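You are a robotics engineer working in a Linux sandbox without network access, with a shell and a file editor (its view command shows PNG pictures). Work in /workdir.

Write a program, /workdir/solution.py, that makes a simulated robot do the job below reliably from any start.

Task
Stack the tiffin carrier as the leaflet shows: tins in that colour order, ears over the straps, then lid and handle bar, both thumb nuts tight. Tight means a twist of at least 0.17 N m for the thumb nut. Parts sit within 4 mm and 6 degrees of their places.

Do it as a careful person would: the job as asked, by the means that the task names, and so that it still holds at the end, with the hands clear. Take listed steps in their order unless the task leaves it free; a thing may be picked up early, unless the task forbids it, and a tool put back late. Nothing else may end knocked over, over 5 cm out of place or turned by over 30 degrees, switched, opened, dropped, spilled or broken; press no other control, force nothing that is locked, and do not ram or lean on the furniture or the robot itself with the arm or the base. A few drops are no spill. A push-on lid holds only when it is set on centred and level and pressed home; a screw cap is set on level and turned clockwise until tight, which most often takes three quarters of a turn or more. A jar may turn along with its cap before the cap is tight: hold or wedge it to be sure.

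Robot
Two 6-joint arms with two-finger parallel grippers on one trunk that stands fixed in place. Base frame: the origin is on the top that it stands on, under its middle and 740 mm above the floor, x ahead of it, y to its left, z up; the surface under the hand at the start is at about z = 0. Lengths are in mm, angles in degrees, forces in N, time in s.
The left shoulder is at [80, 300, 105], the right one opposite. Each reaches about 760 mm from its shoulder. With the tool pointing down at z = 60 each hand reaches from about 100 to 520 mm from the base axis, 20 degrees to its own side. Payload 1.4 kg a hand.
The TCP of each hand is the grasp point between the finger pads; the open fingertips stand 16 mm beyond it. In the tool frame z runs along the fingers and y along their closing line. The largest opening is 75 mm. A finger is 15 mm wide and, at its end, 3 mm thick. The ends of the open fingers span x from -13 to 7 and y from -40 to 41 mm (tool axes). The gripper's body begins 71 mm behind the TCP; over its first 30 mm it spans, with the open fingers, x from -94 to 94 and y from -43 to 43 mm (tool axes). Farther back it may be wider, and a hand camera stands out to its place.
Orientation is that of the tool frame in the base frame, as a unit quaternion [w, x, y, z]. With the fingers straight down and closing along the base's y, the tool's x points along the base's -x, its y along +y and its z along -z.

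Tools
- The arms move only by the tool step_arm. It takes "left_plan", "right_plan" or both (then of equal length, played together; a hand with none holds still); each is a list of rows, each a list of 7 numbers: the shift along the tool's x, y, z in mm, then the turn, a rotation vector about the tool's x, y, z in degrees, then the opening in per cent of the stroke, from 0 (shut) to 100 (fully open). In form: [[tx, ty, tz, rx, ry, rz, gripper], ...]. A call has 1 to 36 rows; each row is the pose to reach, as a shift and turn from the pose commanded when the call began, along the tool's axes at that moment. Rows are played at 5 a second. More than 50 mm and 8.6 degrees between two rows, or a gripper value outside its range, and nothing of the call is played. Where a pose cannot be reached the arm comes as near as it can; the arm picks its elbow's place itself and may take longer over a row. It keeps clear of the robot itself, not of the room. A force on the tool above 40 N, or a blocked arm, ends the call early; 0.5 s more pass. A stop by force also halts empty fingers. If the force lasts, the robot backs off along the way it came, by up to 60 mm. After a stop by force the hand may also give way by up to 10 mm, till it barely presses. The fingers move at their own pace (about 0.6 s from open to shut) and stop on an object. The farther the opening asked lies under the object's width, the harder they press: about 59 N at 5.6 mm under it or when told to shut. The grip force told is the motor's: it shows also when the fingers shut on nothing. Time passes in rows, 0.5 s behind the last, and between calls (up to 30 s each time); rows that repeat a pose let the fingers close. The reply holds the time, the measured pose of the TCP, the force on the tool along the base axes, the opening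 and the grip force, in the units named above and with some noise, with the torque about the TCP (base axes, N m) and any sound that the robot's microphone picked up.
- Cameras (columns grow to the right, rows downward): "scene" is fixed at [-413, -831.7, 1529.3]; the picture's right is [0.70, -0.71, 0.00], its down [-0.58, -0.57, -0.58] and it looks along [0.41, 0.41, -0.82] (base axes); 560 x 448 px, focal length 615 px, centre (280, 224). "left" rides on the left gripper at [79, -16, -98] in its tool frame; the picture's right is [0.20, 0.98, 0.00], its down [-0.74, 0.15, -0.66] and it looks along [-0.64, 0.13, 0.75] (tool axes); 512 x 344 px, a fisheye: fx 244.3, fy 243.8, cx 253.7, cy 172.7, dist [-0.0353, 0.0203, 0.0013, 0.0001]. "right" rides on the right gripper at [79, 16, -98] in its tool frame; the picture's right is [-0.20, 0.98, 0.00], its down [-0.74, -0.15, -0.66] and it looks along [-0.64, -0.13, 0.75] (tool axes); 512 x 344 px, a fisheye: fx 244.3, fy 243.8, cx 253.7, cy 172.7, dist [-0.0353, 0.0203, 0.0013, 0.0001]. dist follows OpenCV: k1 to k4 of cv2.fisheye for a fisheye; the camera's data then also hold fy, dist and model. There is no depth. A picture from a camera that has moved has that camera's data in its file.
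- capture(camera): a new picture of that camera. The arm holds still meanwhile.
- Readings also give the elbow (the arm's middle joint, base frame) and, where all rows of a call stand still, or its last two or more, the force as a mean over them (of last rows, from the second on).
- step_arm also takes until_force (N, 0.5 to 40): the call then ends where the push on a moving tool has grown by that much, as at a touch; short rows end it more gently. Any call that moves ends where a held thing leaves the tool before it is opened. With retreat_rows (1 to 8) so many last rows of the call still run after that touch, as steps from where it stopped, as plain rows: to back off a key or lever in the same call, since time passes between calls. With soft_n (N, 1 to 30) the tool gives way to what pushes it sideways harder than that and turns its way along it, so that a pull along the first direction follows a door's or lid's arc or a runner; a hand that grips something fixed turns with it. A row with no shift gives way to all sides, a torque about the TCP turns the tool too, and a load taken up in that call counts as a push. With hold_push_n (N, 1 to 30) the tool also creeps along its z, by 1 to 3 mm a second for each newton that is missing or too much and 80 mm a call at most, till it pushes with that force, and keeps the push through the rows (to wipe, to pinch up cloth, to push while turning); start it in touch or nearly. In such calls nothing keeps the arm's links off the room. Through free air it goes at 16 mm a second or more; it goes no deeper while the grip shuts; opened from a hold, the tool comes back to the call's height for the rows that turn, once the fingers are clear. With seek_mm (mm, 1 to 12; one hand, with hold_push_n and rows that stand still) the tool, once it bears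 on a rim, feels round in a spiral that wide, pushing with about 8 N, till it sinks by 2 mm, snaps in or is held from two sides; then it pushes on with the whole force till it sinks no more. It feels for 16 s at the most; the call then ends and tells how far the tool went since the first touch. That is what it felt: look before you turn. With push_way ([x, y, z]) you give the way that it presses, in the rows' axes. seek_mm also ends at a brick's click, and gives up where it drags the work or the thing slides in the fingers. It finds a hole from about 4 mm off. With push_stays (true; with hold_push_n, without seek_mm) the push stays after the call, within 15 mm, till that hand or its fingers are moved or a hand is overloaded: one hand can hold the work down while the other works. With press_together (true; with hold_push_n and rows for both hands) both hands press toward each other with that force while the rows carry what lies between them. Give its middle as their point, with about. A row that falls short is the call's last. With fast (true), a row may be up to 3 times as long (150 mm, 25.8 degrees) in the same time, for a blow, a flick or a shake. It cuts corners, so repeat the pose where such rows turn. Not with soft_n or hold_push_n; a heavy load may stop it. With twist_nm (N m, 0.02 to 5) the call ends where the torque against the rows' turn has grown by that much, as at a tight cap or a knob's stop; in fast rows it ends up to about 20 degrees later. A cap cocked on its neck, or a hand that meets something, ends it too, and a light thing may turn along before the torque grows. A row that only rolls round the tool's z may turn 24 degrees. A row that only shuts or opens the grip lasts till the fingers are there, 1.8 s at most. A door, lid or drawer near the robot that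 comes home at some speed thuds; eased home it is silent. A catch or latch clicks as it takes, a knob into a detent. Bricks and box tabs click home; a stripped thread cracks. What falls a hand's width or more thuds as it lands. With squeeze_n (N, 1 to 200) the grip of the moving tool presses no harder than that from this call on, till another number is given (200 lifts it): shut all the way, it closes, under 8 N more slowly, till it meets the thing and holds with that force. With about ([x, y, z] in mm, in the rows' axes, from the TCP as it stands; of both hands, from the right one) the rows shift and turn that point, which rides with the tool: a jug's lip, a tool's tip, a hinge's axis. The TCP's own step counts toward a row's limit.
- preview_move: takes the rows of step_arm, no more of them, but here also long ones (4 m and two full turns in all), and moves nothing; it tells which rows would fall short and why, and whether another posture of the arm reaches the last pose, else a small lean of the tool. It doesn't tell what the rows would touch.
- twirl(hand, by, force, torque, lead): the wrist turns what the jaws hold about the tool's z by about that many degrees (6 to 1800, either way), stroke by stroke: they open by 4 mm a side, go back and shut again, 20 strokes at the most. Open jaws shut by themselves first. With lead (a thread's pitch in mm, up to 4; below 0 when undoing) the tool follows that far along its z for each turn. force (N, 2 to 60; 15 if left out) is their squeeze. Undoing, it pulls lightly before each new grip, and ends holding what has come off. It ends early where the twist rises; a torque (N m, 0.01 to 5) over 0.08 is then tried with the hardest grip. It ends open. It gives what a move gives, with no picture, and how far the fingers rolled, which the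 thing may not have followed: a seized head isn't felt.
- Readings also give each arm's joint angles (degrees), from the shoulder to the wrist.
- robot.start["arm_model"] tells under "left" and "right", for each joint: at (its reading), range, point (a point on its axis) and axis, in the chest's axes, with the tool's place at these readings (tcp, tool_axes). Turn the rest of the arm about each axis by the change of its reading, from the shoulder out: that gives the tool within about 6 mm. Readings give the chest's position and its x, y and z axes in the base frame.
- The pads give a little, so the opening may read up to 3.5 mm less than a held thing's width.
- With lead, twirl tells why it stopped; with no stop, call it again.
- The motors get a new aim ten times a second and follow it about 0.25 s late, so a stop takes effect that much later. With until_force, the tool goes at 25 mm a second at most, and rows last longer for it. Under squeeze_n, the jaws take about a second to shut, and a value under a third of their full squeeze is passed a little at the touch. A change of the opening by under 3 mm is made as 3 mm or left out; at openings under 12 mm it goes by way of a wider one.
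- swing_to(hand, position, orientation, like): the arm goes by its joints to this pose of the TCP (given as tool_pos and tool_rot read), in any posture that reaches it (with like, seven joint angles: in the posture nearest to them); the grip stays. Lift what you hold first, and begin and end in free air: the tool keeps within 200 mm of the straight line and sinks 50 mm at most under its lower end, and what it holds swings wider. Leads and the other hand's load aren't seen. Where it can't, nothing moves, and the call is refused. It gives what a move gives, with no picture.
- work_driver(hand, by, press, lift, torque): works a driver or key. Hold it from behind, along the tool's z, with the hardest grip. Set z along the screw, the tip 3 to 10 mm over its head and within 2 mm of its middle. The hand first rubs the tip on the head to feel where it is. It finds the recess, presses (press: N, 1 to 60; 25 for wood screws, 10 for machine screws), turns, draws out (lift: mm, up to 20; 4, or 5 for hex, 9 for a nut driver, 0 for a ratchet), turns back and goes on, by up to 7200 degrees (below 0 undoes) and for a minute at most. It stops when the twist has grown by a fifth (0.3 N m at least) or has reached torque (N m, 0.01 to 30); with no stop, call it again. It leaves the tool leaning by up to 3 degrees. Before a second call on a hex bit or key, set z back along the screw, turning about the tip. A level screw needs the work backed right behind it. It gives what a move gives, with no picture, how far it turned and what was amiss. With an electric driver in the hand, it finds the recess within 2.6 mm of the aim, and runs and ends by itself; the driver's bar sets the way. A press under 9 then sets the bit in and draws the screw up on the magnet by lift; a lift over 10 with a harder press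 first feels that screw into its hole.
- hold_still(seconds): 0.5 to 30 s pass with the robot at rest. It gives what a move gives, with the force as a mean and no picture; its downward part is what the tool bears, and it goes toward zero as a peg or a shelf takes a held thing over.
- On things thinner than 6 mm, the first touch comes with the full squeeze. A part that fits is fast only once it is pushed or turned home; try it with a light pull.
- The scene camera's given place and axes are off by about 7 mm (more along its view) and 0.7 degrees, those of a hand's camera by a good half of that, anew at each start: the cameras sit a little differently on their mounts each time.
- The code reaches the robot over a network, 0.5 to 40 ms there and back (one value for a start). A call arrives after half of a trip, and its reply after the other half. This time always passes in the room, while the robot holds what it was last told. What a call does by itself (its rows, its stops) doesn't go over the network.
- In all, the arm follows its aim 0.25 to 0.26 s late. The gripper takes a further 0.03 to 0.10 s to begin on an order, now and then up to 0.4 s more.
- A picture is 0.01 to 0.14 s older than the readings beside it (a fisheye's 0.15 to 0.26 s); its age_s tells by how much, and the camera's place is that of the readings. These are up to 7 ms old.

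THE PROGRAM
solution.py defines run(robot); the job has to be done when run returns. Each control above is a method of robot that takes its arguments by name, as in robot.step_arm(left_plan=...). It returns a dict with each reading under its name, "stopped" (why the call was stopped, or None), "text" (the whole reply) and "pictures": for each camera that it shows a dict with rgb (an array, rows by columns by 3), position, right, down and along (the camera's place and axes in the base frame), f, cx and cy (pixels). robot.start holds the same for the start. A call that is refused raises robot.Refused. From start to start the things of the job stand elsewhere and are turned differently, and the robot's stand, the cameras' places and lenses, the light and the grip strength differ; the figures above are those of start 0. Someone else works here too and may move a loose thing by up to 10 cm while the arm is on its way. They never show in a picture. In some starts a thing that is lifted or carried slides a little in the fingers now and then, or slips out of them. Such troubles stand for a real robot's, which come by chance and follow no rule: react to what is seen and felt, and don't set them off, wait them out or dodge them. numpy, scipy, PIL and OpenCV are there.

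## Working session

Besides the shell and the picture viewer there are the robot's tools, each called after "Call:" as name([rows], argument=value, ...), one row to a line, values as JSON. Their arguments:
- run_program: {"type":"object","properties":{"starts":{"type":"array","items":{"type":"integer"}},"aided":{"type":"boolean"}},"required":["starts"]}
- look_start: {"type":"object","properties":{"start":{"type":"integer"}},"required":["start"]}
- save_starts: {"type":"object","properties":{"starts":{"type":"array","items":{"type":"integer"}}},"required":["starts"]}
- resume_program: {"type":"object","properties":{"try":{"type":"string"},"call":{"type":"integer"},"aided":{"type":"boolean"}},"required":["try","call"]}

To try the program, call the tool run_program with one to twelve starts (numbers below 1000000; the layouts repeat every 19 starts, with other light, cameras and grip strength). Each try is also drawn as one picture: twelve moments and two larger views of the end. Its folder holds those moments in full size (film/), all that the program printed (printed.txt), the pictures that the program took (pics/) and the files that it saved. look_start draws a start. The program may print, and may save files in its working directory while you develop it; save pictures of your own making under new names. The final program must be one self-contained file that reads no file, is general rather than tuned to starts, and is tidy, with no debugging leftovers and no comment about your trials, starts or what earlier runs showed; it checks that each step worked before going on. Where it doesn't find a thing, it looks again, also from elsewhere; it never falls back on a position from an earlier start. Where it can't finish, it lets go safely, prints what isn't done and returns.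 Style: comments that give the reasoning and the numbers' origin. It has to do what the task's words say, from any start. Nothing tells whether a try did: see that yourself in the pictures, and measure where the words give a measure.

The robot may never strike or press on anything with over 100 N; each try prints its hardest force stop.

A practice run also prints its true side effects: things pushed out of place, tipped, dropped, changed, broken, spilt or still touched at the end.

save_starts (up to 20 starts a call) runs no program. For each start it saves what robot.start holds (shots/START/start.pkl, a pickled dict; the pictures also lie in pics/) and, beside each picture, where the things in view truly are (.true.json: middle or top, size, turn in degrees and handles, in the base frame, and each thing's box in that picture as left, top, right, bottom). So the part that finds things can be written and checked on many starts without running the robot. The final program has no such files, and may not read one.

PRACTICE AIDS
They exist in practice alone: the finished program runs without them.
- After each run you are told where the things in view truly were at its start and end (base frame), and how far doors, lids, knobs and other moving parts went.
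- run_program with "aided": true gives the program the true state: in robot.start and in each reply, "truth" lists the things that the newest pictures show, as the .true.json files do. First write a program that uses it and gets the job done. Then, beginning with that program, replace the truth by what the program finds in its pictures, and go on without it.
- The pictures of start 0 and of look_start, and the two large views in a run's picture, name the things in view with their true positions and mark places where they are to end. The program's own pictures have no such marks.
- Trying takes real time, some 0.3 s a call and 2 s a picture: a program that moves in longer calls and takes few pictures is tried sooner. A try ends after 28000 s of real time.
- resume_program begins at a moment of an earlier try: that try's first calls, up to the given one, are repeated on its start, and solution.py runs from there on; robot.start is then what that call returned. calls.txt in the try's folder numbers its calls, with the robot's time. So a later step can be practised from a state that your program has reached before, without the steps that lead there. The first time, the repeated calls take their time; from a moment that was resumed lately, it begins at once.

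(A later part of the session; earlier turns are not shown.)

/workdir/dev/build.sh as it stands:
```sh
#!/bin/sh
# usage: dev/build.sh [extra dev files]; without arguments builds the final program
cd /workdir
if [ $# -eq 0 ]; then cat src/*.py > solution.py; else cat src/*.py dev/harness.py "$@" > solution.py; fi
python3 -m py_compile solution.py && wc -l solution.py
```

```bash
cd /workdir && cat src/c_view.py src/d_find.py
```

```text
# ---------------------------------------------------------------- pictures

def traits(rgb):
    """Per colour, how much it is what each kind of edge has on its inner side (ANY has no such trait)."""
    r, g, b = rgb[..., 0], rgb[..., 1], rgb[..., 2]
    top, low = np.maximum(np.maximum(r, g), b), np.minimum(np.minimum(r, g), b)
    # The constants in the divisors keep the grain of dark pixels from passing for colour.
    light = 0.5 * np.log(np.maximum(r + g + b, 0) + 30)
    gold = np.minimum(r, g)
    return np.stack([0 * r, -light, light, (low - top) / (top + 20),
                     np.maximum(g - np.maximum(r, b), 0) / (g + 20), (gold - b) / (gold + 20)], -1)


def contrast(inner, outer, kind):
    """How well the colours on an edge's two sides suit its kind: about 0.1 or more at a clear edge."""
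    kind = np.broadcast_to(kind, inner.shape[:-1])
    signed = np.take_along_axis(traits(inner) - traits(outer), kind[..., None], -1)[..., 0]
    plain = np.abs(inner - outer).sum(-1) / ((inner + outer).sum(-1) + 60)
    return np.where(kind == ANY, plain, signed)


# A finger in the tool frame, measured in the other hand's pictures: at each z, the x of its back edge
# and its thickness. Its front edge, on the camera's side, runs straight.
FINGER = [(16, -5, 2.5), (-10, -30, 6.5), (-35, -62, 16), (-42, -94, 19), (-62, -94, 22)]
FINGER_FRONT = 7.0


def finger_hulls(opening):
    """Convex pieces of the gripper in the tool frame, as its own and the other hand's camera show it."""
    hulls = [[[x, y, z] for x in (-94, 7) for y in (-48, 48) for z in (-62, -110)]]
    for side in (-1, 1):
        for piece in (FINGER[:2], FINGER[1:3], FINGER[2:]):
            hulls.append([[x, side * (opening / 2 + y), z] for z, back, thick in piece
                          for x in (back, FINGER_FRONT) for y in (0, thick)])
    return [np.array(h, float) for h in hulls]


class View:
    """One picture of a hand camera. T is the camera's pose in the base frame, as best known."""

    def __init__(self, picture, gain=1.0):
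        self.rgb = cv2.GaussianBlur(picture["rgb"].astype(np.float32) * np.float32(gain), (0, 0), 0.6)
        self.focal = np.array([picture["f"], picture["fy"]])
        self.centre = np.array([picture["cx"], picture["cy"]])
        self.bend = np.r_[np.asarray(picture["dist"])[::-1], 1.0]
        axes = np.array([picture["right"], picture["down"], picture["along"]]).T
        self.T = pose(Rotation.from_matrix(axes).as_matrix(), picture["position"])
        rows, columns = np.indices(self.rgb.shape[:2])
        # The lens's image circle ends about 262 px from the centre.
        self.free = (np.hypot(columns - self.centre[0], rows - self.centre[1]) < 256).astype(np.uint8)
        self.free[:3] = self.free[-3:] = self.free[:, :3] = self.free[:, -3:] = 0

    def mask_gripper(self, mount, opening):
        for hull in finger_hulls(opening):
            corners = apply(inv(mount), hull)
            for face in ConvexHull(corners).simplices:
                rim = np.concatenate([np.linspace(corners[face[i - 1]], corners[face[i]], 6) for i in range(3)])
                outline = np.round(self.pixels(rim)).astype(np.int32)
                cv2.fillPoly(self.free, [outline], 0)
                cv2.polylines(self.free, [outline], True, 0, 4)

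    def pixels(self, points):
        """Where points given in the camera's own frame show."""
        off = np.maximum(np.hypot(points[..., 0], points[..., 1]), 1e-9)
        angle = np.arctan2(off, points[..., 2])
        scale = angle * np.polyval(self.bend, np.minimum(angle, 1.6) ** 2) / off
        return points[..., :2] * scale[..., None] * self.focal + self.centre

    def project(self, points):
        return self.pixels((np.asarray(points, float) - self.T[:3, 3]) @ self.T[:3, :3])

    def on_level(self, uv, z):
        """The point at height z that a pixel shows; NaN above the horizon."""
        m = (np.asarray(uv, float) - self.centre) / self.focal
        angle = bent = np.maximum(np.linalg.norm(m, axis=-1, keepdims=True), 1e-9)
        for _ in range(5):
            angle = bent / np.polyval(self.bend, angle ** 2)
        ray = np.concatenate([m * np.sin(angle) / bent, np.cos(angle)], -1) @ self.T[:3, :3].T
        reach = (z - self.T[2, 3]) / ray[..., 2:]
        return self.T[:3, 3] + ray * np.where(reach > 0, reach, np.nan)

    def shows(self, uv):
        at = np.clip(np.round(np.nan_to_num(uv)), 0, np.array(self.free.shape[::-1]) - 1).astype(int)
        return self.free[at[..., 1], at[..., 0]] > 0

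    def colours(self, uv, how=cv2.INTER_LINEAR):
        spots = np.asarray(uv, np.float32).reshape(-1, 2)
        grid = np.pad(spots, ((0, 1024 - len(spots) % 1024), (0, 0))).reshape(-1, 1024, 2)
        found = cv2.remap(self.rgb, grid, None, how, borderMode=cv2.BORDER_REPLICATE)
        return found.reshape(-1, 3)[:len(spots)].reshape(np.shape(uv)[:-1] + (3,))

    def patch(self, T, rows):
        """The colours at those of a part's points that the picture shows."""
        uv = self.project(apply(T, rows[:, :3]))
        return self.colours(uv)[self.shows(uv)]

    def lay(self, rows, T):
        """Pixels and outward picture normals of edge samples of a part at T (one pose or many)."""
        M = inv(self.T) @ T
        uv, ahead, off = (self.pixels(apply(M, rows[:, :3] + 0.1 * step))
                          for step in (0, rows[:, 3:6], rows[:, 6:9]))
        normal = unit(ahead - uv)[..., ::-1] * [1, -1]
        return uv, normal * np.where(((off - uv) * normal).sum(-1, keepdims=True) < 0, -1, 1)

    def slopes(self, rows, T, normal):
        """How far (px, outward) each edge sample moves for each component of a nudge of its part."""
        uv = self.project(apply(T, rows[:, None, :3] + 0.01 * np.vstack([np.zeros(3), np.eye(3)])))
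        shift = ((uv[:, 1:] - uv[:, :1]) * normal[:, None]).sum(-1) / 0.01
        return np.c_[shift, np.radians(np.cross(rows[:, :3], shift))]

    def rate(self, rows, uv, normal, width):
        """Per edge sample, from 0 to 1, whether the picture has such an edge within width pixels."""
        fit = contrast(self.colours(uv - width * normal), self.colours(uv + width * normal), rows[:, 9].astype(int))
        return np.clip(fit / 0.2, -0.3, 1) * self.shows(uv)

    def trace(self, rows, uv, normal, reach):
        """For each edge sample the offset (px, outward) of the likeliest edge near it, and its strength."""
        steps = np.arange(-reach - 2, reach + 2.1, 0.5)
        spots = uv[:, None] + steps[:, None] * normal[:, None]
        beside = (normal[:, ::-1] * [1, -1])[:, None]
        profile = sum(self.colours(spots + k * beside, cv2.INTER_CUBIC) for k in (-1, 0, 1)) / 3
        slope = np.linalg.norm(profile[:, 4:-2] - profile[:, 2:-4], axis=-1)
        suits = np.clip(contrast(profile[:, :-6], profile[:, 6:], rows[:, 9:].astype(int)) / 0.06, 0, 1)
        strength = (slope / (slope + 12) * suits)[:, 1:-1]
        before, here, after = slope[:, :-2], slope[:, 1:-1], slope[:, 2:]
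        offset = steps[4:-4] + 0.25 * (after - before) / np.maximum(2 * here - before - after, 1e-6)
        strength = strength * ((here >= before) & (here > after)) * self.shows(spots[:, 4:-4])
        best = np.argmax(strength * np.exp(-(steps[4:-4] / reach) ** 2), axis=1)[:, None]
        return np.take_along_axis(offset, best, 1)[:, 0], np.take_along_axis(strength, best, 1)[:, 0]


# ---------------------------------------------------------------- finding parts in a picture

class Sighting:
    """A part's pose as fitted to one picture's edges.

    T: the pose; weight: how firmly the edges fix a nudge of it (inverse covariance); pull: the nudge that they
    would still make but for the expectation; count: edge samples in view; share: how many of them were found.
    """

    def __init__(self, view, shape, T, spread, blockers, reaches=(6, 4, 3, 2, 2), expected=None):
        expected = T if expected is None else expected
        stiffness = np.linalg.inv(spread)
        self.T, self.count, self.share = T, 0, 0.0
        for reach in reaches:
            rows, uv, normal = in_view(view, shape, self.T, blockers)
            if len(rows) < 10:
                return
            offset, strength = view.trace(rows, uv, normal, reach)
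            slopes = view.slopes(rows, self.T, normal)
            sure = rows[:, 9] != ANY
            back, step = gap(self.T, expected), np.zeros(6)
            # The band in which edges count narrows from pass to pass, so that strangers drop out.
            for band in np.linspace(reach / 2, max(reach / 5, 0.5), 5):
                # 0.35 px is the scatter of a clear edge about the fitted outline.
                trust = strength * np.where(sure, 1, 0.4) / (1 + ((offset - slopes @ step) / band) ** 2) ** 2 / 0.35 ** 2
                self.weight = slopes.T @ (slopes * trust[:, None])
                step = np.linalg.solve(self.weight + stiffness, slopes.T @ (trust * offset) + stiffness @ back)
            self.T = self.T @ nudge(step)
        left = offset - slopes @ step
        self.pull = np.linalg.solve(self.weight + 1e-4 * np.eye(6), slopes.T @ (trust * left))
        self.rows, self.found = rows, (np.abs(left) < 0.9) & (strength > 0.2)
        self.count = int(sure.sum())
        self.share = self.found[sure].sum() / max(self.count, 1)

    def turn(self, degrees):
        """Restate it for the part turned about its own axis by an angle that doesn't change its look."""
        self.T = self.T @ upright(0 * UP, degrees)
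        back = carry(upright(0 * UP, -degrees))
        self.weight, self.pull = back @ self.weight @ back.T, back @ self.pull
        self.rows[:, :3] = self.rows[:, :3] @ back[:3, :3].T


def in_view(view, shape, T, blockers):
    """The edge samples of a part at T that the picture should show, with their pixels and normals."""
    eye = apply(inv(T), view.T[:3, 3])
    rows = shape.edges(eye)
    uv, normal = view.lay(rows, T)
    keep = view.shows(uv)
    if keep.any():
        points = apply(T, rows[:, :3])
        for solid in shape.solids:
            keep &= ~solid.hides(eye, rows[:, :3], -0.3)
        for solid in blockers:
            keep &= ~solid.hides(view.T[:3, 3], points, 0.4)
    return rows[keep], uv[keep], normal[keep]


def best_of(view, rows, poses, width, count=1):
    """The poses at which the picture has most of these edges."""
    score = view.rate(rows, *view.lay(rows, poses), width).sum(-1)
    return poses[np.argsort(-score)[:count]]


def outline_peaks(view, shape, level, middle, span, count):
    """Scores and places of the best matches of a part's outline, as it lies level with its underside at `level`.

    The picture is redrawn as seen from above, where the outline has the same size everywhere.
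    """
    pitch, rows = 1.25, shape.outline
    steps = np.arange(-span - 80, span + 80, pitch)
    spots = np.stack([*np.meshgrid(middle[0] + steps, middle[1] + steps), np.zeros((len(steps),) * 2)], -1)
    spots[..., 2] = level + rows[0, 2]
    uv = view.project(spots).astype(np.float32)
    top = traits(cv2.remap(view.rgb, uv, None, cv2.INTER_LINEAR)).astype(np.float32)
    shown = view.shows(uv)
    slopes = {}
    for kind in set(rows[:, 9].astype(int)):
        smooth = cv2.GaussianBlur(top[..., kind], (0, 0), 0.7)
        dx, dy = (cv2.Sobel(smooth, cv2.CV_32F, *order, scale=1 / 8) for order in ((1, 0), (0, 1)))
        # Any edge that is clearly above the grain (0.012 a pixel) counts alike; only its direction matters.
        scale = shown / (np.hypot(dx, dy) + np.float32(0.012))
        slopes[kind] = dx * scale, dy * scale

    @lru_cache(maxsize=None)
    def answer(kind, angle):
        way = flat(angle).astype(np.float32)
        agree = np.maximum(-(slopes[kind][0] * way[0] + slopes[kind][1] * way[1]), 0) ** 3
        return np.pad(cv2.dilate(agree, np.ones((5, 5), np.uint8))[::2, ::2], 40)

    size, peaks = (len(steps) + 1) // 2, []
    for yaw in np.arange(0, 180, 4.0) if shape is BAR else [0.0]:
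        score = np.zeros((size, size), np.float32)
        for row in rows:
            column, line_ = np.round(spin(2, yaw)[:2] @ row[:3] / pitch / 2).astype(int) + 40
            angle = round((heading(row[6:9]) + yaw) / 22.5) % 16 * 22.5
            score += answer(int(row[9]), angle)[line_:line_ + size, column:column + size]
        score = cv2.blur(score, (2, 2)) / len(rows)
        for at in np.argwhere((score > 0.15) & (score == cv2.dilate(score, np.ones((9, 9), np.uint8)))):
            peaks.append((float(score[tuple(at)]), upright([*spots[tuple(2 * at)][:2] - pitch, level], yaw)))
    return distinct(peaks, count)


def distinct(peaks, count):
    """The best few of scored poses that lie at different places."""
    kept = []
    for score, T in sorted(peaks, key=lambda peak: -peak[0]):
        if len(kept) < count and all(apart(T[:3, 3], other[:3, 3]) > 20 for _, other in kept):
            kept.append((score, T))
    return kept


def spread_of(level, height, lean, turn):
    """Covariance of a nudge from its standard deviations: across, upward (mm), in tilt and in turn (degrees)."""
    return np.diag(np.array([level, level, height, lean, lean, turn], float) ** 2)


def work_out(view, shape, T, blockers):
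    """The sighting that a match of the outline at T leads to, with the part's turn or tilt settled."""
    loose = spread_of(20, 20, 4, 10)
    if shape is NUT:
        return work_out_nut(view, T, blockers)
    if shape in (TIN, FRAME):
        # The round outline first, then the turn at which ears or straps show best.
        T = Sighting(view, shape, T, spread_of(20, 20, 4, 0.1), blockers, (8, 5, 3)).T
        turns = [T @ upright(0 * UP, yaw) for yaw in np.arange(0, 180, 2.0)]
        rated = [view.rate(*in_view(view, shape, turn, ()), 1.5) for turn in turns]
        best = np.argsort([-(score - 0.3).sum() for score in rated])[:3]
        seen = [Sighting(view, shape, turns[i], loose, blockers, (4, 3, 2, 2)) for i in best]
        return max(seen, key=lambda sighting: sighting.count and sighting.found.mean())
    return Sighting(view, shape, T, loose, blockers, (10, 8, 6, 4, 3, 2, 2))


def work_out_nut(view, T, blockers):
    return Sighting(view, NUT, T, spread_of(20, 5, 30, 1), blockers, (6, 4, 3, 2, 2))


def leaflet_peaks(view):
    """The likeliest places of the leaflet, which stands at the back of the table and faces the robot."""
    x, y, yaw = np.mgrid[420:640:10, -400:400:10, -24:25:6].reshape(3, -1)
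    poses = upright(np.c_[x, y, 0 * x], yaw)
    poses = poses[view.shows(view.project((poses @ LEAFLET.SHEET @ [*LEAFLET.LID_AT, 0, 1])[:, :3]))]
    return [(1.0, T) for T in best_of(view, LEAFLET.outline[::2], poses, 5, 3)] if len(poses) else []
```

```bash
cd /workdir && cat src/e_arm.py src/f_world.py
```

```text
# ---------------------------------------------------------------- arms

OPEN = 75.0


class Setback(Exception):
    """A step did not work out; the message says how."""


class Body:
    """Something whose pose T, in the frame of its parent (None: the table's), is being estimated."""

    def __init__(self, parent, T):
        self.parent, self.T, self.at = parent, T, None

    def place(self):
        return self.T if self.parent is None else self.parent.place() @ self.T

    def middle(self):
        return self.place()[:3, 3]

    def twists(self):
        """How each of its unknowns moves it: shifts of the table's origin over turns, one column each."""
        return carry(self.place())

    def correct(self, step):
        self.T = self.T @ nudge(step)


def carry(T):
    """The matrix that restates a small nudge of T as a shift and turn in the frame that T is given in."""
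    R = T[:3, :3]
    return np.block([[R, np.radians(np.cross(T[:3, 3], R.T).T)], [np.zeros((3, 3)), R]])


@lru_cache(maxsize=None)
def hand_balls(opening, camera_side):
    """The fingers, the gripper's body, the wrist and the camera on its stalk, in the tool frame."""
    z, back, thick = np.array(FINGER[::-1], float).T
    balls = []
    for at in (14.8, 10, 4, -4, -14, -26, -38, -52):
        radius, rear = np.interp(at, z, thick) / 2, np.interp(at, z, back)
        across = np.linspace(rear + radius, FINGER_FRONT - radius, 4 if at > 0 else 5)
        balls.append(beads([[x, s * (opening / 2 + radius), at] for x in across for s in BOTH], radius))
    return np.vstack(balls + [beads([[x, y, -82] for x in (-76, -44, -11) for y in (-28, 0, 28)], 22),
                              beads([[-44, 0, -120], [-44, 0, -155]], 31),
                              beads([[x, camera_side * 16, -108] for x in range(15, 75, 12)], 7),
                              beads([[88, camera_side * 16, -108]], 19)])


class Arm(Body):
    """One arm: its motors, and what is known of how its true pose differs from the readings.

    Its unknowns are each joint's offset, its bend under weight, and its play at present. Its parent is its
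    stand, and its camera a body on it. All three are worked out from what the camera sees.
    """
    # Standard deviations: the offsets (degrees) follow from the 2 to 6 degrees that the tool may be off, the
    # bend (degrees per N m) and the play (degrees) are those of light geared joints.
    OFFSET = np.array([0.6, 0.6, 0.6, 3.0, 2.0, 4.0])
    BEND = np.array([0.0, 0.04, 0.07, 0.3, 0.5, 0.5])
    PLAY = np.array([0.11, 0.04, 0.05, 0.07, 0.09, 0.07])

    def __init__(self, robot, hand):
        self.robot, self.hand, self.chain = robot, hand, Chain(robot.start, hand)
        super().__init__(Body(None, pose(None, self.chain.base)), None)
        self.offset, self.bend, self.play = np.zeros(6), self.BEND.copy(), np.zeros(6)
        self.sent, self.in_step = read_pose(robot.start, hand), False
        self.q = self.chain.solve(self.sent)
        self.travelled, self.opening, self.width, self.rested = np.zeros(6), OPEN, OPEN, True
        self.friction, self.lessons, self.sag = np.ones(6), np.zeros(6), np.zeros(6)
        self.held, self.reply = None, robot.start
        self.lens = View(robot.start["pictures"][hand])
        self.camera = Body(self, inv(self.sent) @ self.lens.T)
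        # The gripper is a neutral dark grey, so its colour in the picture is the camera's cast.
        whole = self.lens.free.copy()
        self.lens.mask_gripper(self.camera.T, OPEN)
        greys = self.lens.rgb[cv2.erode(whole - self.lens.free, np.ones((31, 31), np.uint8)) > 0] + 1
        self.gain = 1 / np.median(greys / greys.mean(1, keepdims=True), axis=0)

    # ---- where it truly is

    def bent(self, q):
        return q + self.offset + self.play + self.bend * self.chain.burden(q)

    def stand(self):
        return self.parent.T @ pose(None, -self.chain.base)

    def place(self, q=None):
        return self.stand() @ self.chain.forward(self.bent(self.q if q is None else q))

    def posture(self, T):
        """The motors' angles at which the tool truly is at T (one pose or many)."""
        q = self.chain.solve(inv(self.stand()) @ T)
        return 2 * q - self.bent(q - self.offset) - self.offset

    def twists(self):
        _, points, axes = self.chain.frames(self.bent(self.q))
        turns = carry(self.stand()) @ np.c_[np.radians(np.cross(points, axes)), axes].T
        return np.hstack([turns, turns * self.chain.burden(self.q), turns])

    def correct(self, step):
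        self.offset, self.bend, self.play = np.array([self.offset, self.bend, self.play]) + step.reshape(3, 6)

    def balls(self, q, opening):
        """Centres and radii of balls that fill the hand and, in the last LINK_BALLS, the links."""
        T, points, axes = self.chain.frames(self.bent(q))
        foot, shoulder, elbow, pitch, wrist, _ = np.moveaxis(points, -2, 0)
        links = [wrist + 55 * axes[..., 4, :], wrist, *np.linspace(pitch, elbow, 6),
                 *np.linspace(elbow, shoulder, 6)[1:], foot + 30 * UP]
        hand = hand_balls(round(opening), int(np.sign(self.camera.T[1, 3])))
        centres = np.concatenate([apply(T, hand[:, :3]), np.stack(links, -2)], -2)
        return apply(self.stand(), centres), np.r_[hand[:, 3], 36, 40, [45] * 11, 65]

    LINK_BALLS = 14

    # ---- talking to the robot

    def note(self, reply):
        self.reply, self.width = reply, reply[self.hand + "_gripper_width"]
        q = self.chain.solve(read_pose(reply, self.hand))
        self.travelled += np.abs(q - self.q)
        self.q = q

    def picture(self):
        # A fisheye's picture is up to 0.26 s old, and the arm is 0.26 s late.
        self.note(self.robot.hold_still(seconds=0.5))
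        view = View(self.robot.capture(camera=self.hand)["pictures"][self.hand], self.gain)
        view.mask_gripper(self.camera.T, self.width)
        return view

    def regain_step(self):
        """Rows count from the pose last commanded, which isn't told after a stop: command one anew."""
        self.sent = self.chain.forward(self.q + self.sag)
        x, y, z, w = Rotation.from_matrix(self.sent[:3, :3]).as_quat()
        self.note(self.robot.swing_to(hand=self.hand, position=self.sent[:3, 3].tolist(), orientation=[w, x, y, z],
                                      like=self.reply[self.hand + "_joint angles"]))
        self.in_step = not self.reply["stopped"]

    def send(self, aims, opening=None, **options):
        """Play motor angles as rows, splitting any step that is too long for one. True if all were played."""
        self.opening = self.opening if opening is None else opening
        last, rows = self.chain.solve(self.sent), []
        for aim in aims:
            step = gap(*self.chain.forward(np.array([last, aim])))
            pieces = 1 + int(max(np.linalg.norm(step[:3]) / 47, np.linalg.norm(step[3:]) / 8.2))
            rows += list(np.linspace(last, aim, pieces + 1)[1:])
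            last = aim
        for poses in np.array_split(self.chain.forward(np.array(rows)), 1 + (len(rows) - 1) // 36):
            plan = np.c_[gap(self.sent, poses), np.full(len(poses), 100 * self.opening / OPEN)].round(5)
            self.note(self.robot.step_arm(**{self.hand + "_plan": plan.tolist()}, **options))
            self.sent = poses[-1]
            if self.reply["stopped"] or any("out of reach" in key for key in self.reply):
                self.sent, self.in_step = read_pose(self.reply, self.hand), False
                return False
        return True

    def grip(self, opening, **options):
        self.opening = opening
        self.note(self.robot.step_arm(**{self.hand + "_plan": [[0] * 6 + [100 * opening / OPEN]] * 2}, **options))

    # ---- moving against friction

    def band(self, q):
        """How far (degrees) each joint stays behind its aim: friction, which grows with the load on it."""
        usual = np.array([0.3, 0.2, 0.4, 0.3, 0.5, 0.45]) + [0, 0.08, 0.05, 0.5, 0, 0] * np.abs(self.chain.burden(q))
        return usual * self.friction

    def follow(self, postures, free=True, **options):
        """Go through these postures, each joint aimed ahead by its friction; in free air, learn from the miss."""
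        way, ways = np.zeros(6), []
        for step in np.diff(postures, axis=0, prepend=[self.q]):
            way = np.clip(way + step / 0.15, -1, 1)
            ways.append(way)
        before = self.q
        done = self.send(postures + self.sag + self.band(postures) * ways, **options)
        if done and free:
            short = (postures[-1] - self.q) * (np.abs(way) == 1)
            if self.held:
                self.sag += 0.2 * short
            else:
                moved = np.abs(self.q - before) > 1
                self.lessons += moved
                self.friction *= 1 + moved * short * way / self.band(self.q) / np.minimum(self.lessons + 3, 25)
        return done

    def line(self, goal, stride=8.0, start=None):
        """Postures that take the tool straight to a pose, so many mm a row."""
        start = self.place() if start is None else start
        step = gap(start, goal)
        count = 1 + int(max(np.linalg.norm(step[:3]) / stride, np.linalg.norm(step[3:]) / 4))
        postures = self.posture(start @ nudge(np.linspace(0, step, count + 1)[1:]))
        if self.chain.margin(postures).min() < 1:
            raise Setback("a straight move lies beyond the arm's reach")
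        return postures

    def glide(self, goal, stride=8.0, **options):
        return self.follow(self.line(goal, stride), **options)

    def settle(self, goal, tolerance):
        """Every call lands about 1 mm off, anew each time: call again until the readings say it is there."""
        for _ in range(12):
            miss = gap(self.place(), goal)
            if np.linalg.norm(miss[:3]) < tolerance and np.linalg.norm(miss[3:]) < 1.0:
                break
            self.follow(self.line(goal), free=False)


# ---------------------------------------------------------------- what is where

class Part(Body):
    """A part of the job. It lies on the table, is held (parent: an arm) or is stacked (parent: the frame)."""

    def __init__(self, name, shape):
        super().__init__(None, None)
        self.name, self.shape = name, shape
        self.tints = {}  # colours seen so far, by swatch
        self.credit = 0  # rises with each sighting and falls with each miss; below zero its place is forgotten

    def hue(self, swatch=0):
        """Its colour's direction away from grey, which paper and enamel share under any light."""
        colour = np.median(self.tints[swatch], axis=0)
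        return unit(colour - colour.mean())


class World:
    """One Kalman filter over the poses of all parts and the errors of both arms and cameras.

    The readings are degrees off, but the same parts seen from several postures show by how much.
    """

    def __init__(self, robot):
        self.arms = [Arm(robot, "right"), Arm(robot, "left")]
        self.frame, self.lid, self.bar = Part("frame", FRAME), Part("lid", LID), Part("handle bar", BAR)
        self.tins = [Part("tin", TIN) for _ in range(3)]
        self.nuts = [Part("thumb nut", NUT) for _ in range(2)]
        self.leaflet = Part("leaflet", LEAFLET)
        self.parts = [*self.tins, self.lid, self.frame, self.leaflet, self.bar, *self.nuts]
        doubts = {part: np.zeros(6) for part in self.parts}
        for arm in self.arms:
            doubts[arm.parent] = [6, 6, 6, 1, 1, 0.5]
            doubts[arm] = np.r_[Arm.OFFSET, 0.7 * Arm.BEND, Arm.PLAY]
            doubts[arm.camera] = [2.5, 2.5, 6, 0.3, 0.3, 0.3]
        self.bodies, first = list(doubts), 0
        for body, doubt in doubts.items():
            body.at, first = slice(first, first + len(doubt)), first + len(doubt)
        self.spread = np.diag(np.concatenate(list(doubts.values())) ** 2)

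    def known(self):
        return [part for part in self.parts if part.T is not None]

    def solids(self, without=()):
        return [solid.moved(part.place()) for part in self.known() if part not in without for solid in part.shape.solids]

    # ---- the filter

    def assume(self, part, parent, T, spread):
        """Start anew on a part: it is about at T (in the table's frame), and moves with this parent."""
        part.parent, part.T = parent, T if parent is None else inv(parent.place()) @ T
        self.spread[part.at], self.spread[:, part.at] = 0, 0
        self.loosen(part, spread)

    def loosen(self, part, spread):
        self.spread[part.at, part.at] += spread

    def shake(self, arm):
        """The joints' play is new after a move: the base joint's after half a degree, the others' later."""
        kept = np.exp(-arm.travelled / [0.5, 10, 10, 10, 3, 3] - 0.1)
        at = np.arange(arm.at.stop - 6, arm.at.stop)
        self.spread[at] *= kept[:, None]
        self.spread[:, at] *= kept
        self.spread[at, at] += (1 - kept ** 2) * Arm.PLAY ** 2
        arm.play, arm.travelled = arm.play * kept, np.zeros(6)

    def relation(self, body, part):
        """How each unknown nudges the part as seen from the body."""
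        slopes = np.zeros((6, len(self.spread)))
        for link, sign in ((part, 1), (body, -1)):
            while link is not None:
                slopes[:, link.at] += sign * link.twists()
                link = link.parent
        return carry(inv(part.place())) @ slopes

    def doubt(self, body, part):
        slopes = self.relation(body, part)
        return slopes @ self.spread @ slopes.T

    def fuse(self, arm, view, part, sighting):
        """Take a sighting into account. False, and nothing changes, if it is too far from what was expected."""
        seen = inv(view.T) @ sighting.T
        # Blur and shading shift neighbouring samples alike, so an outline is worth about 15 independent ones.
        weight = sighting.weight * min(1, 15 / sighting.found.sum())
        total, doubt = np.zeros(len(self.spread)), self.doubt(arm.camera, part)
        # A big correction is only as good as its straight-line estimate: to about a twentieth.
        floor = spread_of(0.08, 0.08, 0.05, 0.05) + 0.002 * doubt
        for turn in range(3):
            slopes = self.relation(arm.camera, part)
            miss = gap(part.place(), arm.camera.place() @ seen) + sighting.pull + slopes @ total
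            trust = np.linalg.solve(np.eye(6) + weight @ (slopes @ self.spread @ slopes.T + floor), weight)
            # Chance passes 35 with six unknowns about once in 200000 times.
            if turn == 0:
                sighting.surprise = miss @ trust @ miss
                if sighting.surprise > 35:
                    return False
            gain = self.spread @ slopes.T @ trust
            step, total = gain @ miss - total, gain @ miss
            for body in self.bodies:
                if step[body.at].any():
                    body.correct(step[body.at])
        self.spread -= gain @ slopes @ self.spread
        self.spread = (self.spread + self.spread.T) / 2
        view.T = arm.camera.place()
        return True

    # ---- looking

    def look(self, arm):
        """Take a picture and bring everything in it up to date. Returns the sightings by part."""
        view, seen, missed = arm.picture(), {}, []
        self.shake(arm)
        view.T = arm.camera.place()
        # What looks biggest tells most about the camera, and so helps to find the rest.
        for part in sorted(self.known(), key=lambda p: (p.shape is NUT, np.linalg.norm(p.middle() - view.T[:3, 3]))):
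            sighting = self.track(arm, view, part)
            if sighting and sighting.share > 0.6:
                self.accept(arm, view, part, sighting, seen)
            elif sighting and part.parent is None and sighting.count >= part.shape.plenty:
                missed.append(part)
        for shape in (TIN, LID, FRAME, LEAFLET, BAR, NUT):
            wanted = [part for part in self.parts if part.shape is shape and (part.T is None or part in missed)]
            if wanted:
                self.search(arm, view, wanted, seen)
        for part in set(missed) - set(seen):
            part.credit -= 1
            if part.credit < 0 and not any(other.parent is part for other in self.parts):
                part.T = None
        self.view = view
        return seen

    def track(self, arm, view, part):
        """The best fit of a known part near where it is expected; None if too little of it is in view."""
        T, blockers = part.place(), self.solids([part])
        rows, _, normal = in_view(view, part.shape, T, blockers)
        sure = rows[:, 9] != ANY
        if sure.sum() < 18 or np.linalg.norm(T[:3, 3] - view.T[:3, 3]) > part.shape.sight:
            return None
        doubt = self.doubt(arm.camera, part)
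        slopes = view.slopes(rows, T, normal)
        blur = np.sqrt(((slopes @ doubt) * slopes).sum(1).mean())
        loose = 4 * doubt + spread_of(1, 0.5, 0.5, 1)
        best = Sighting(view, part.shape, T, loose, blockers, (8, 6, 4, 3, 2, 2) if blur > 1.5 else (4, 3, 2, 2))
        if best.share < 0.8 and blur > 1.5:
            tries = T @ nudge(CHANCE.multivariate_normal(np.zeros(6), 2 * doubt, 3000, check_valid="ignore"))
            for guess in best_of(view, rows[sure][::1 + sure.sum() // 80], tries, 1.8, 3):
                other = Sighting(view, part.shape, guess, loose, blockers, (5, 4, 3, 2, 2), T)
                best = max(best, other, key=lambda sighting: sighting.share * min(sighting.count, sure.sum()))
        return best if best.count >= 18 else None

    def accept(self, arm, view, part, sighting, seen):
        """Fuse a sighting; where it doesn't suit the part's last place, the part has moved."""
        way = np.linalg.norm(gap(part.place(), sighting.T)[:3])
        for spread in (0, spread_of(3 + way, 0, 0, 2 + way), spread_of(3, 3, 3 + way, 2)):
            self.loosen(part, spread)
            if self.fuse(arm, view, part, sighting):
                seen[part] = sighting
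                sighting.moved = np.any(spread)
                part.credit = min(part.credit + 1, 3)
                self.sample_colours(view, part)
                return

    def sample_colours(self, view, part):
        T, eye = part.place(), view.T[:3, 3]
        for index, points in enumerate(part.shape.swatches(apply(inv(T), eye))):
            for solid in self.solids([part]):
                points = points[~solid.hides(eye, apply(T, points), 3)]
            for colour in view.patch(T, points):
                part.tints.setdefault(index, []).append(colour)

    def search(self, arm, view, wanted, seen):
        """Search the whole picture for parts of one shape that are unknown or not where they were."""
        shape, eye = wanted[0].shape, view.T[:3, 3]
        middle = eye + 170 * unit(view.T[:3, 2] * [1, 1, 0])
        # Until the arm's errors are known, the table may seem to lie 25 mm higher or lower.
        rough = self.spread[arm.at, arm.at].diagonal().max() > 1
        if rough and shape in (NUT, LEAFLET):
            return
        if shape is LEAFLET:
            peaks = leaflet_peaks(view)
        else:
            peaks = distinct([peak for level in ((-20, 5, 30) if rough else (5,))
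                              for peak in outline_peaks(view, shape, level, middle, 260, 8)], 8)
        for score, T in peaks:
            others = [part for part in self.known() if part not in wanted]
            blockers = self.solids(wanted)
            if score < 0.25 or np.linalg.norm(T[:3, 3] - eye) > shape.sight:
                continue
            if any(part.shape is shape and apart(part.middle(), T[:3, 3]) < shape.room for part in others):
                continue
            sighting = work_out(view, shape, T, blockers)
            if sighting.count < shape.plenty or sighting.share < 0.75 or not shape.likely(view, sighting):
                continue
            part = min(wanted, key=lambda p: 130 if p.T is None else apart(p.middle(), sighting.T[:3, 3]))
            if part.T is not None and apart(part.middle(), sighting.T[:3, 3]) > 130:
                continue
            self.adopt(arm, view, part, sighting, seen)
            wanted = [other for other in wanted if other is not part]
            if not wanted:
                return

    def adopt(self, arm, view, part, sighting, seen):
        """Take a sighting from a search as this part."""
        if part.T is not None and part.shape is not NUT:
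            # It may be where it was, and the camera elsewhere than thought. Of its like turns, take the nearest.
            turn = heading((inv(sighting.T) @ part.place())[:3, 0])
            turn = turn if part.shape.round else 180.0 * round(turn / 180)
            sighting.turn(turn)
            if self.fuse(arm, view, part, sighting):
                seen[part] = sighting
                sighting.moved = False
                return
        x, y, _ = sighting.T[:3, 3]
        if part.shape is NUT:
            self.assume(part, None, sighting.T, spread_of(6, 6, 30, 0.1))
        else:
            # Frame and leaflet stand on the table, the rest mostly on boards, 8 mm higher.
            z = 0 if part.shape in (FRAME, LEAFLET) else 8
            self.assume(part, None, upright([x, y, z], heading(sighting.T[:3, 0])), spread_of(60, 3, 0.1, 20))
        part.tints, part.credit = {}, 0
        self.accept(arm, view, part, sighting, seen)
```

```bash
cd /workdir && cat src/g_plan.py dev/harness.py dev/y1.py dev/lib.py dev/fake.py
```

```text
# ---------------------------------------------------------------- planning

# The camera mast between the arms, which leans back.
MAST = [drum(55, 0, 200), drum(70, 200, 600, -70)]
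# Until the table has been seen, all of this may be taken: the frame is 173 mm high, the leaflet 265.
UNSEEN = [block(130, 900, 900, 0, 180), block(540, 900, 900, 0, 275)]


class Planner:
    """Finds postures and ways for the arms that keep clear of everything known."""

    def __init__(self, world):
        self.world = world

    def room(self, arm, q, opening=None, without=(), floor=0.0):
        """The least distance (mm) from the arm and what it holds to anything else, for each of the postures q."""
        centres, radii = arm.balls(q, arm.width if opening is None else opening)
        hand, links = slice(None, -Arm.LINK_BALLS), slice(-6, None)
        own = np.linalg.norm(centres[:, hand, None] - centres[:, None, links], axis=-1)
        least = (own - radii[hand, None] - radii[links]).min((1, 2)) + 10
        centres, radii = centres[:, :-3], radii[:-3]
        if arm.held and arm.held not in without:
            load = arm.held.shape.balls
            centres = np.concatenate([centres, apply(arm.place(q) @ arm.held.T, load[:, :3])], 1)
            radii = np.r_[radii, load[:, 3]]
        free = centres[..., 2] - floor
        unseen = self.world.frame.T is None or self.world.leaflet.T is None
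        for solid in self.world.solids([arm.held, *without]) + MAST + UNSEEN * unseen:
            free = np.minimum(free, solid.distance(centres))
        other = next(a for a in self.world.arms if a is not arm)
        for centre, radius in zip(*other.balls(other.q, other.width)):
            if radius > 10 or radius < 1.5:
                free = np.minimum(free, np.linalg.norm(centres - centre, axis=-1) - radius - 15)
        return np.minimum(least, (free - radii).min(1))

    def route(self, arm, goal, opening):
        """Postures, one a row, of a curve to the goal that rises as far as it has to."""
        ends = np.array([arm.q, goal])
        rises = [np.linalg.pinv(arm.chain.jacobian(q)[:3]) @ UP for q in ends]
        s = np.linspace(0, 1, 41)[:, None]
        # Cloth and other things that aren't part of the job lie up to 60 mm high.
        at_ends = self.room(arm, ends, opening, floor=45)
        for attempt, height in enumerate([0, 40, 90, 160, 250, 350] + list(CHANCE.uniform(30, 400, 60))):
            pulls = ends + height * np.array(rises) * (CHANCE.uniform(0.2, 1.2, (2, 1)) if attempt > 5 else 1)
            via = pulls.mean(0) + (CHANCE.normal(0, 30, 6) if attempt > 5 else 0)
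            corners = (ends[0], pulls[0], via, pulls[1], ends[1])
            path = sum(k * s ** i * (1 - s) ** (4 - i) * q for i, (k, q) in enumerate(zip((1, 4, 6, 4, 1), corners)))
            if arm.chain.margin(path).min() < min(2, arm.chain.margin(ends).min() - 0.01):
                continue
            poses = arm.chain.forward(path)
            steps = gap(poses[:-1], poses[1:])
            shift, turn = np.linalg.norm(steps[:, :3], axis=1), np.linalg.norm(steps[:, 3:], axis=1)
            gone = np.r_[0, np.cumsum(shift)]
            needed = np.minimum(np.minimum(at_ends[0] + 0.15 * gone, at_ends[1] + 0.15 * (gone[-1] - gone)), 22) - 2
            if (self.room(arm, path, opening, floor=45) >= needed).all():
                # Rows of 40 mm or 7.5 degrees, shorter at both ends so that nothing is jerked.
                effort = np.r_[0, np.cumsum(np.maximum(shift / 40, turn / 7.5))]
                rows = np.arange(int(effort[-1]) + 3)
                pace = np.cumsum(np.minimum(0.35 + 0.4 * np.minimum(rows, rows[::-1]), 1))
                return np.array([np.interp(pace / pace[-1] * effort[-1], effort, joint) for joint in path.T]).T
        return None

    def travel(self, arm, goal, opening=None):
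        """Move through free air to a posture."""
        if not arm.in_step:
            arm.regain_step()
        path = self.route(arm, goal, max(arm.width, opening or 0))
        if path is None:
            raise Setback("there is no clear way for the %s arm" % arm.hand)
        if not arm.follow(path, opening=opening):
            raise Setback("the %s arm stopped on its way (%s)" % (arm.hand, arm.reply["stopped"] or "out of reach"))

    def park(self, arm):
        """High up and turned outward, where the other arm has the table to itself."""
        outward = 35 * np.sign(arm.chain.base[1])
        goal = arm.posture(pose(tool_axes(outward, 45), arm.chain.base + 290 * flat(outward) + 300 * UP))
        if np.abs(goal - arm.q).max() > 10:
            self.travel(arm, goal)

    def vantages(self, arm, points, near, far, steepness=35.0, without=()):
        """Postures, with open fingers, from which the camera sees all these points; the nearest ones first."""
        count, points = 12000, np.atleast_2d(points)
        axes = tool_axes(*CHANCE.uniform([-180, -35, -35], [180, 60, 35], (count, 3)).T)
        # The line of sight in the camera's frame: within 25 degrees of the middle, on the side away from the hand.
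        rays = unit(np.c_[CHANCE.uniform([-0.45, -0.45], [0.45, 0.1], (count, 2)), np.ones(count)])
        ahead = apply(arm.camera.T, rays * CHANCE.uniform(near, far, (count, 1)))
        tools = pose(axes, points.mean(0) - (axes @ ahead[..., None])[..., 0])
        q, cameras = arm.posture(tools), tools @ arm.camera.T
        good = (arm.chain.margin(q) > 4) & (np.abs(q[:, 4]) < 60) & (np.abs(q[:, 0]) < 100)
        good &= unit(cameras[:, :3, 3] - points.mean(0))[:, 2] > np.sin(np.radians(steepness))
        good &= arm.lens.shows(arm.lens.pixels(apply(inv(cameras), points))).all(1)
        solids = self.world.solids(without)
        for i in sorted(np.flatnonzero(good), key=lambda i: np.abs(q[i] - arm.q).max()):
            eye = cameras[i, :3, 3]
            if not any(solid.hides(eye, points, 0).any() for solid in solids):
                yield q[i], eye

    def view(self, arm, points, near, far, earlier=(), **options):
        """Go to where the camera sees these points, well apart from the earlier viewpoints, and look."""
        middle = np.atleast_2d(points).mean(0)
        for least in (40, 20, 0):
            for q, eye in self.vantages(arm, points, near, far, **options):
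                fresh = all(unit(eye - middle) @ unit(old - middle) < np.cos(np.radians(least)) for old in earlier)
                if fresh and self.room(arm, q[None], OPEN, floor=30)[0] > 22 and self.route(arm, q, OPEN) is not None:
                    self.travel(arm, q, OPEN)
                    return self.world.look(arm)
        return {}


# ================================================================ development harness (not in the final program)
import pickle, time, os, io, sys, traceback

SHAPES = dict(FRAME=FRAME, TIN=TIN, LID=LID, BAR=BAR, NUT=NUT, LEAFLET=LEAFLET)
TRUE_NAMES = {TIN: 'tiffin tin', FRAME: 'tiffin carrier frame', LID: 'tiffin lid', BAR: 'handle bar', NUT: 'thumb nut', LEAFLET: 'tiffin carrier leaflet'}
np.set_printoptions(precision=2, suppress=True, linewidth=200, floatmode='fixed')
DEV = dict(n=0, clock=0.0, out='.', log=None, truth={}, overlay=True)


def say(*a):
    if DEV['log'] is None:
        DEV['log'] = open(DEV['out'] + '/dev.txt', 'w')
    print('%d %.0fs' % (DEV['n'], DEV['clock']), *a, file=DEV['log'], flush=True)


class Recorder:
    def __init__(self, robot):
        self.robot, self.start, self.Refused = robot, robot.start, robot.Refused
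        self.file = open('calls.pkl', 'wb')
        self.put('start', {}, robot.start)

    def put(self, name, kw, r):
        r = dict(r)
        r['pictures'] = {k: {**p, 'rgb': cv2.imencode('.png', np.asarray(p['rgb']))[1]} for k, p in r.get('pictures', {}).items()}
        pickle.dump((name, kw, r), self.file); self.file.flush()

    def __getattr__(self, name):
        def call(**kw):
            DEV['n'] += 1
            try:
                r = getattr(self.robot, name)(**kw)
            except self.Refused as e:
                self.put(name, kw, {'refused': str(e)}); say('REFUSED', name, e)
                raise
            self.put(name, kw, r); noted(name, r)
            return r
        return call


KNOWN_KEYS = ('tool_pos', 'tool_rot', 'contact_force', 'torque', 'gripper_width', 'finger_force', 'joint angles', 'elbow', 'chest', 'clock', 'text', 'pictures', 'truth', 'taken', 'joints allow')


def noted(name, r):
    DEV['clock'] = r.get('clock', DEV['clock'])
    extra = {k: v for k, v in r.items() if v is not None and not any(w in k for w in KNOWN_KEYS)}
    if extra: say('NOTE', name, extra)
    if name == 'capture': DEV['truth'] = r.get('truth') or []


def overlay(world, view, seen, s=2):
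    im = cv2.resize(np.clip(view.rgb[..., ::-1], 0, 255).astype(np.uint8), None, fx=s, fy=s, interpolation=cv2.INTER_CUBIC)
    def put(uv, col):
        for u in np.round((uv + .5) * s - .5).astype(int):
            if 0 <= u[0] < im.shape[1] and 0 <= u[1] < im.shape[0]: cv2.circle(im, tuple(map(int, u)), 1, col, -1)
    for p in world.known():
        if p in seen:
            uv = view.project(apply(p.place(), seen[p].rows[:, :3])); put(uv[seen[p].found], (255, 255, 0)); put(uv[~seen[p].found], (0, 0, 255))
        else:
            put(in_view(view, p.shape, p.place(), world.solids([p]))[1], (255, 0, 255))
    return im[::-1, ::-1].copy()


_look = World.look


def dev_look(self, arm, *a, **k):
    t = time.process_time()
    seen = _look(self, arm, *a, **k)
    say('look', arm.hand[0], '%.1f' % (time.process_time() - t), ' '.join('%s%d:%.2f/%d/%.0f%s' % (p.name.split()[-1][:3], self.parts.index(p), s.share, s.count, s.surprise, 'M' * int(getattr(s, 'moved', 0))) for p, s in seen.items()))
    if DEV['overlay']:
        os.makedirs(DEV['out'] + '/ov', exist_ok=True)
        cv2.imwrite(DEV['out'] + '/ov/%04d.jpg' % DEV['n'], overlay(self, self.view, seen), [cv2.IMWRITE_JPEG_QUALITY, 88])
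    if DEV.get('hook'): DEV['hook'](self, arm, seen)
    return seen


World.look = dev_look


class Saver(pickle.Pickler):
    def persistent_id(self, o):
        if isinstance(o, Shape): return next(k for k, v in SHAPES.items() if v is o)
        if isinstance(o, type) and globals().get(o.__name__) is o and o.__module__ == __name__: return o.__name__
        if type(o).__name__ in ('Recorder', 'Replayer'): return 'ROBOT'


class Loader(pickle.Unpickler):
    def persistent_load(self, k):
        return DEV['robot'] if k == 'ROBOT' else globals()[k]


def checkpoint(job, label):
    say('CHECKPOINT', label)
    os.makedirs(DEV['out'] + '/ck', exist_ok=True)
    with open(DEV['out'] + '/ck/%d.pkl' % DEV['n'], 'wb') as f: Saver(f).dump((job, CHANCE.bit_generator.state))


def restore(path, robot):
    DEV['robot'] = robot
    job, CHANCE.bit_generator.state = Loader(open(path, 'rb')).load()
    DEV['n'] = int(os.path.basename(path)[:-4])
    return job


def report(world):
    for a in world.arms: say(a.hand, 'stand', gap(pose(None, a.chain.base), a.parent.T), 'off', a.offset, 'bend', a.bend, 'cam', a.camera.T[:3, 3], '+-', np.sqrt(world.spread.diagonal()[a.camera.at][:3]), 'fr', a.friction)
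    for p in world.parts:
        say(p.name, None if p.T is None else (p.middle().round(1).tolist(), round(heading(p.place()[:3, 0]), 1), round(float(tilt(p.place())), 1)))

def run(robot):
    robot = Recorder(robot)
    W = World(robot); P = Planner(W); R, L = W.arms
    for arm in W.arms:
        arm.regain_step()
        T = arm.place()
        arm.glide(pose(tool_axes(0, 40), T[:3, 3] + [-20, 0, 150]), 30)
    P.park(L)
    for arm, spots in ((R, [(340, -150), (330, -330), (230, -330), (330, -200), (330, 20)]), (L, [(330, 100), (380, 250), (250, 60), (350, -40)])):
        eyes = []
        for s in spots:
            P.view(arm, [*s, 20], 280, 380, eyes[-1:], steepness=45); eyes.append(arm.camera.middle())
        for k in range(4):
            big = sorted([p for p in W.known() if p.shape in (TIN, FRAME)], key=lambda p: apart(p.middle(), arm.chain.base))
            p = big[k % 2]
            P.view(arm, p.middle() + 50 * UP, 170, 260, eyes[-3:], steepness=25); eyes.append(arm.camera.middle())
        if arm is L:
            for t in robot.start['truth']:
                if t['name'] == 'thumb nut':
                    eyes = []
                    for k in range(3):
                        P.view(arm, t['centre'], 150, 200, eyes, steepness=45, without=W.nuts); eyes.append(arm.camera.middle())
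        P.park(arm)
    report(W)
import pickle,json,sys,glob,time,os
for _f in sorted(glob.glob('/workdir/src/*.py')): exec(compile(open(_f).read(),_f,'exec'))
np.set_printoptions(precision=2,suppress=True,linewidth=200,floatmode='fixed',sign=' ')
def canvas(v,s=2): return cv2.resize(np.clip(v.rgb[...,::-1],0,255).astype(np.uint8),None,fx=s,fy=s,interpolation=cv2.INTER_CUBIC)
def dots(im,uv,col,s=2,r=0):
    for u in np.reshape(uv,(-1,2)):
        if np.isfinite(u).all() and abs(u).max()<5000: cv2.circle(im,tuple(map(int,np.round((u+.5)*s-.5))),r,col,-1)
def tile(ims,cols):
    ims=list(ims)
    while len(ims)%cols: ims.append(np.zeros_like(ims[0]))
    return np.vstack([np.hstack(ims[i:i+cols]) for i in range(0,len(ims),cols)])
# a kinematic stand-in for the robot, to catch crashes before a real try
class Fake:
    class Refused(Exception): pass
    def __init__(s,n):
        s.start=pickle.load(open(f'/workdir/shots/{n}/start.pkl','rb')); s.T={h:read_pose(s.start,h) for h in('left','right')}; s.w={h:75 for h in s.T}; s.t=0
        T={}
        for f in glob.glob(f'/workdir/shots/{n}/pics/*.true.json'):
            for t in json.load(open(f))['things']: T[(t['name'],*t['centre'])]=t
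        s.start['truth']=list(T.values())
    def r(s):
        r=dict(s.start,stopped=None,clock=s.t,pictures={})
        for h,T in s.T.items():
            x,y,z,w=Rotation.from_matrix(T[:3,:3]).as_quat(); r[h+'_tool_pos']=T[:3,3].tolist(); r[h+'_tool_rot']=[w,x,y,z]; r[h+'_gripper_width']=s.w[h]
        return r
    def hold_still(s,seconds): s.t+=seconds; return s.r()
    def capture(s,camera): return dict(pictures={camera:dict(s.start['pictures'][camera],rgb=np.zeros((344,512,3),np.uint8))})
    def swing_to(s,hand,position,orientation,like=None):
        s.T[hand]=read_pose({hand+'_tool_pos':position,hand+'_tool_rot':orientation},hand); return s.r()
    def step_arm(s,**k):
        for h in s.T:
            if h+'_plan' in k:
                p=np.array(k[h+'_plan']); assert len(p)<=36 and np.isfinite(p).all()
                N=nudge(np.vstack([np.zeros(6),p[:,:6]])); g=gap(N[:-1],N[1:]); m=3 if k.get('fast') else 1
                assert np.linalg.norm(g[:,:3],axis=1).max()<=50*m and np.linalg.norm(g[:,3:],axis=1).max()<=8.6*m
                s.T[h]=s.T[h]@N[-1]; s.w[h]=p[-1,6]*.75; s.t+=len(p)*.2+.5
        return s.r()
```

```bash
cd /workdir && sed -i "s/'taken', 'joints allow')/'taken', 'joints allow', 'arm_model')/" dev/harness.py && dev/build.sh dev/y1.py
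```

```text
1444 solution.py
```

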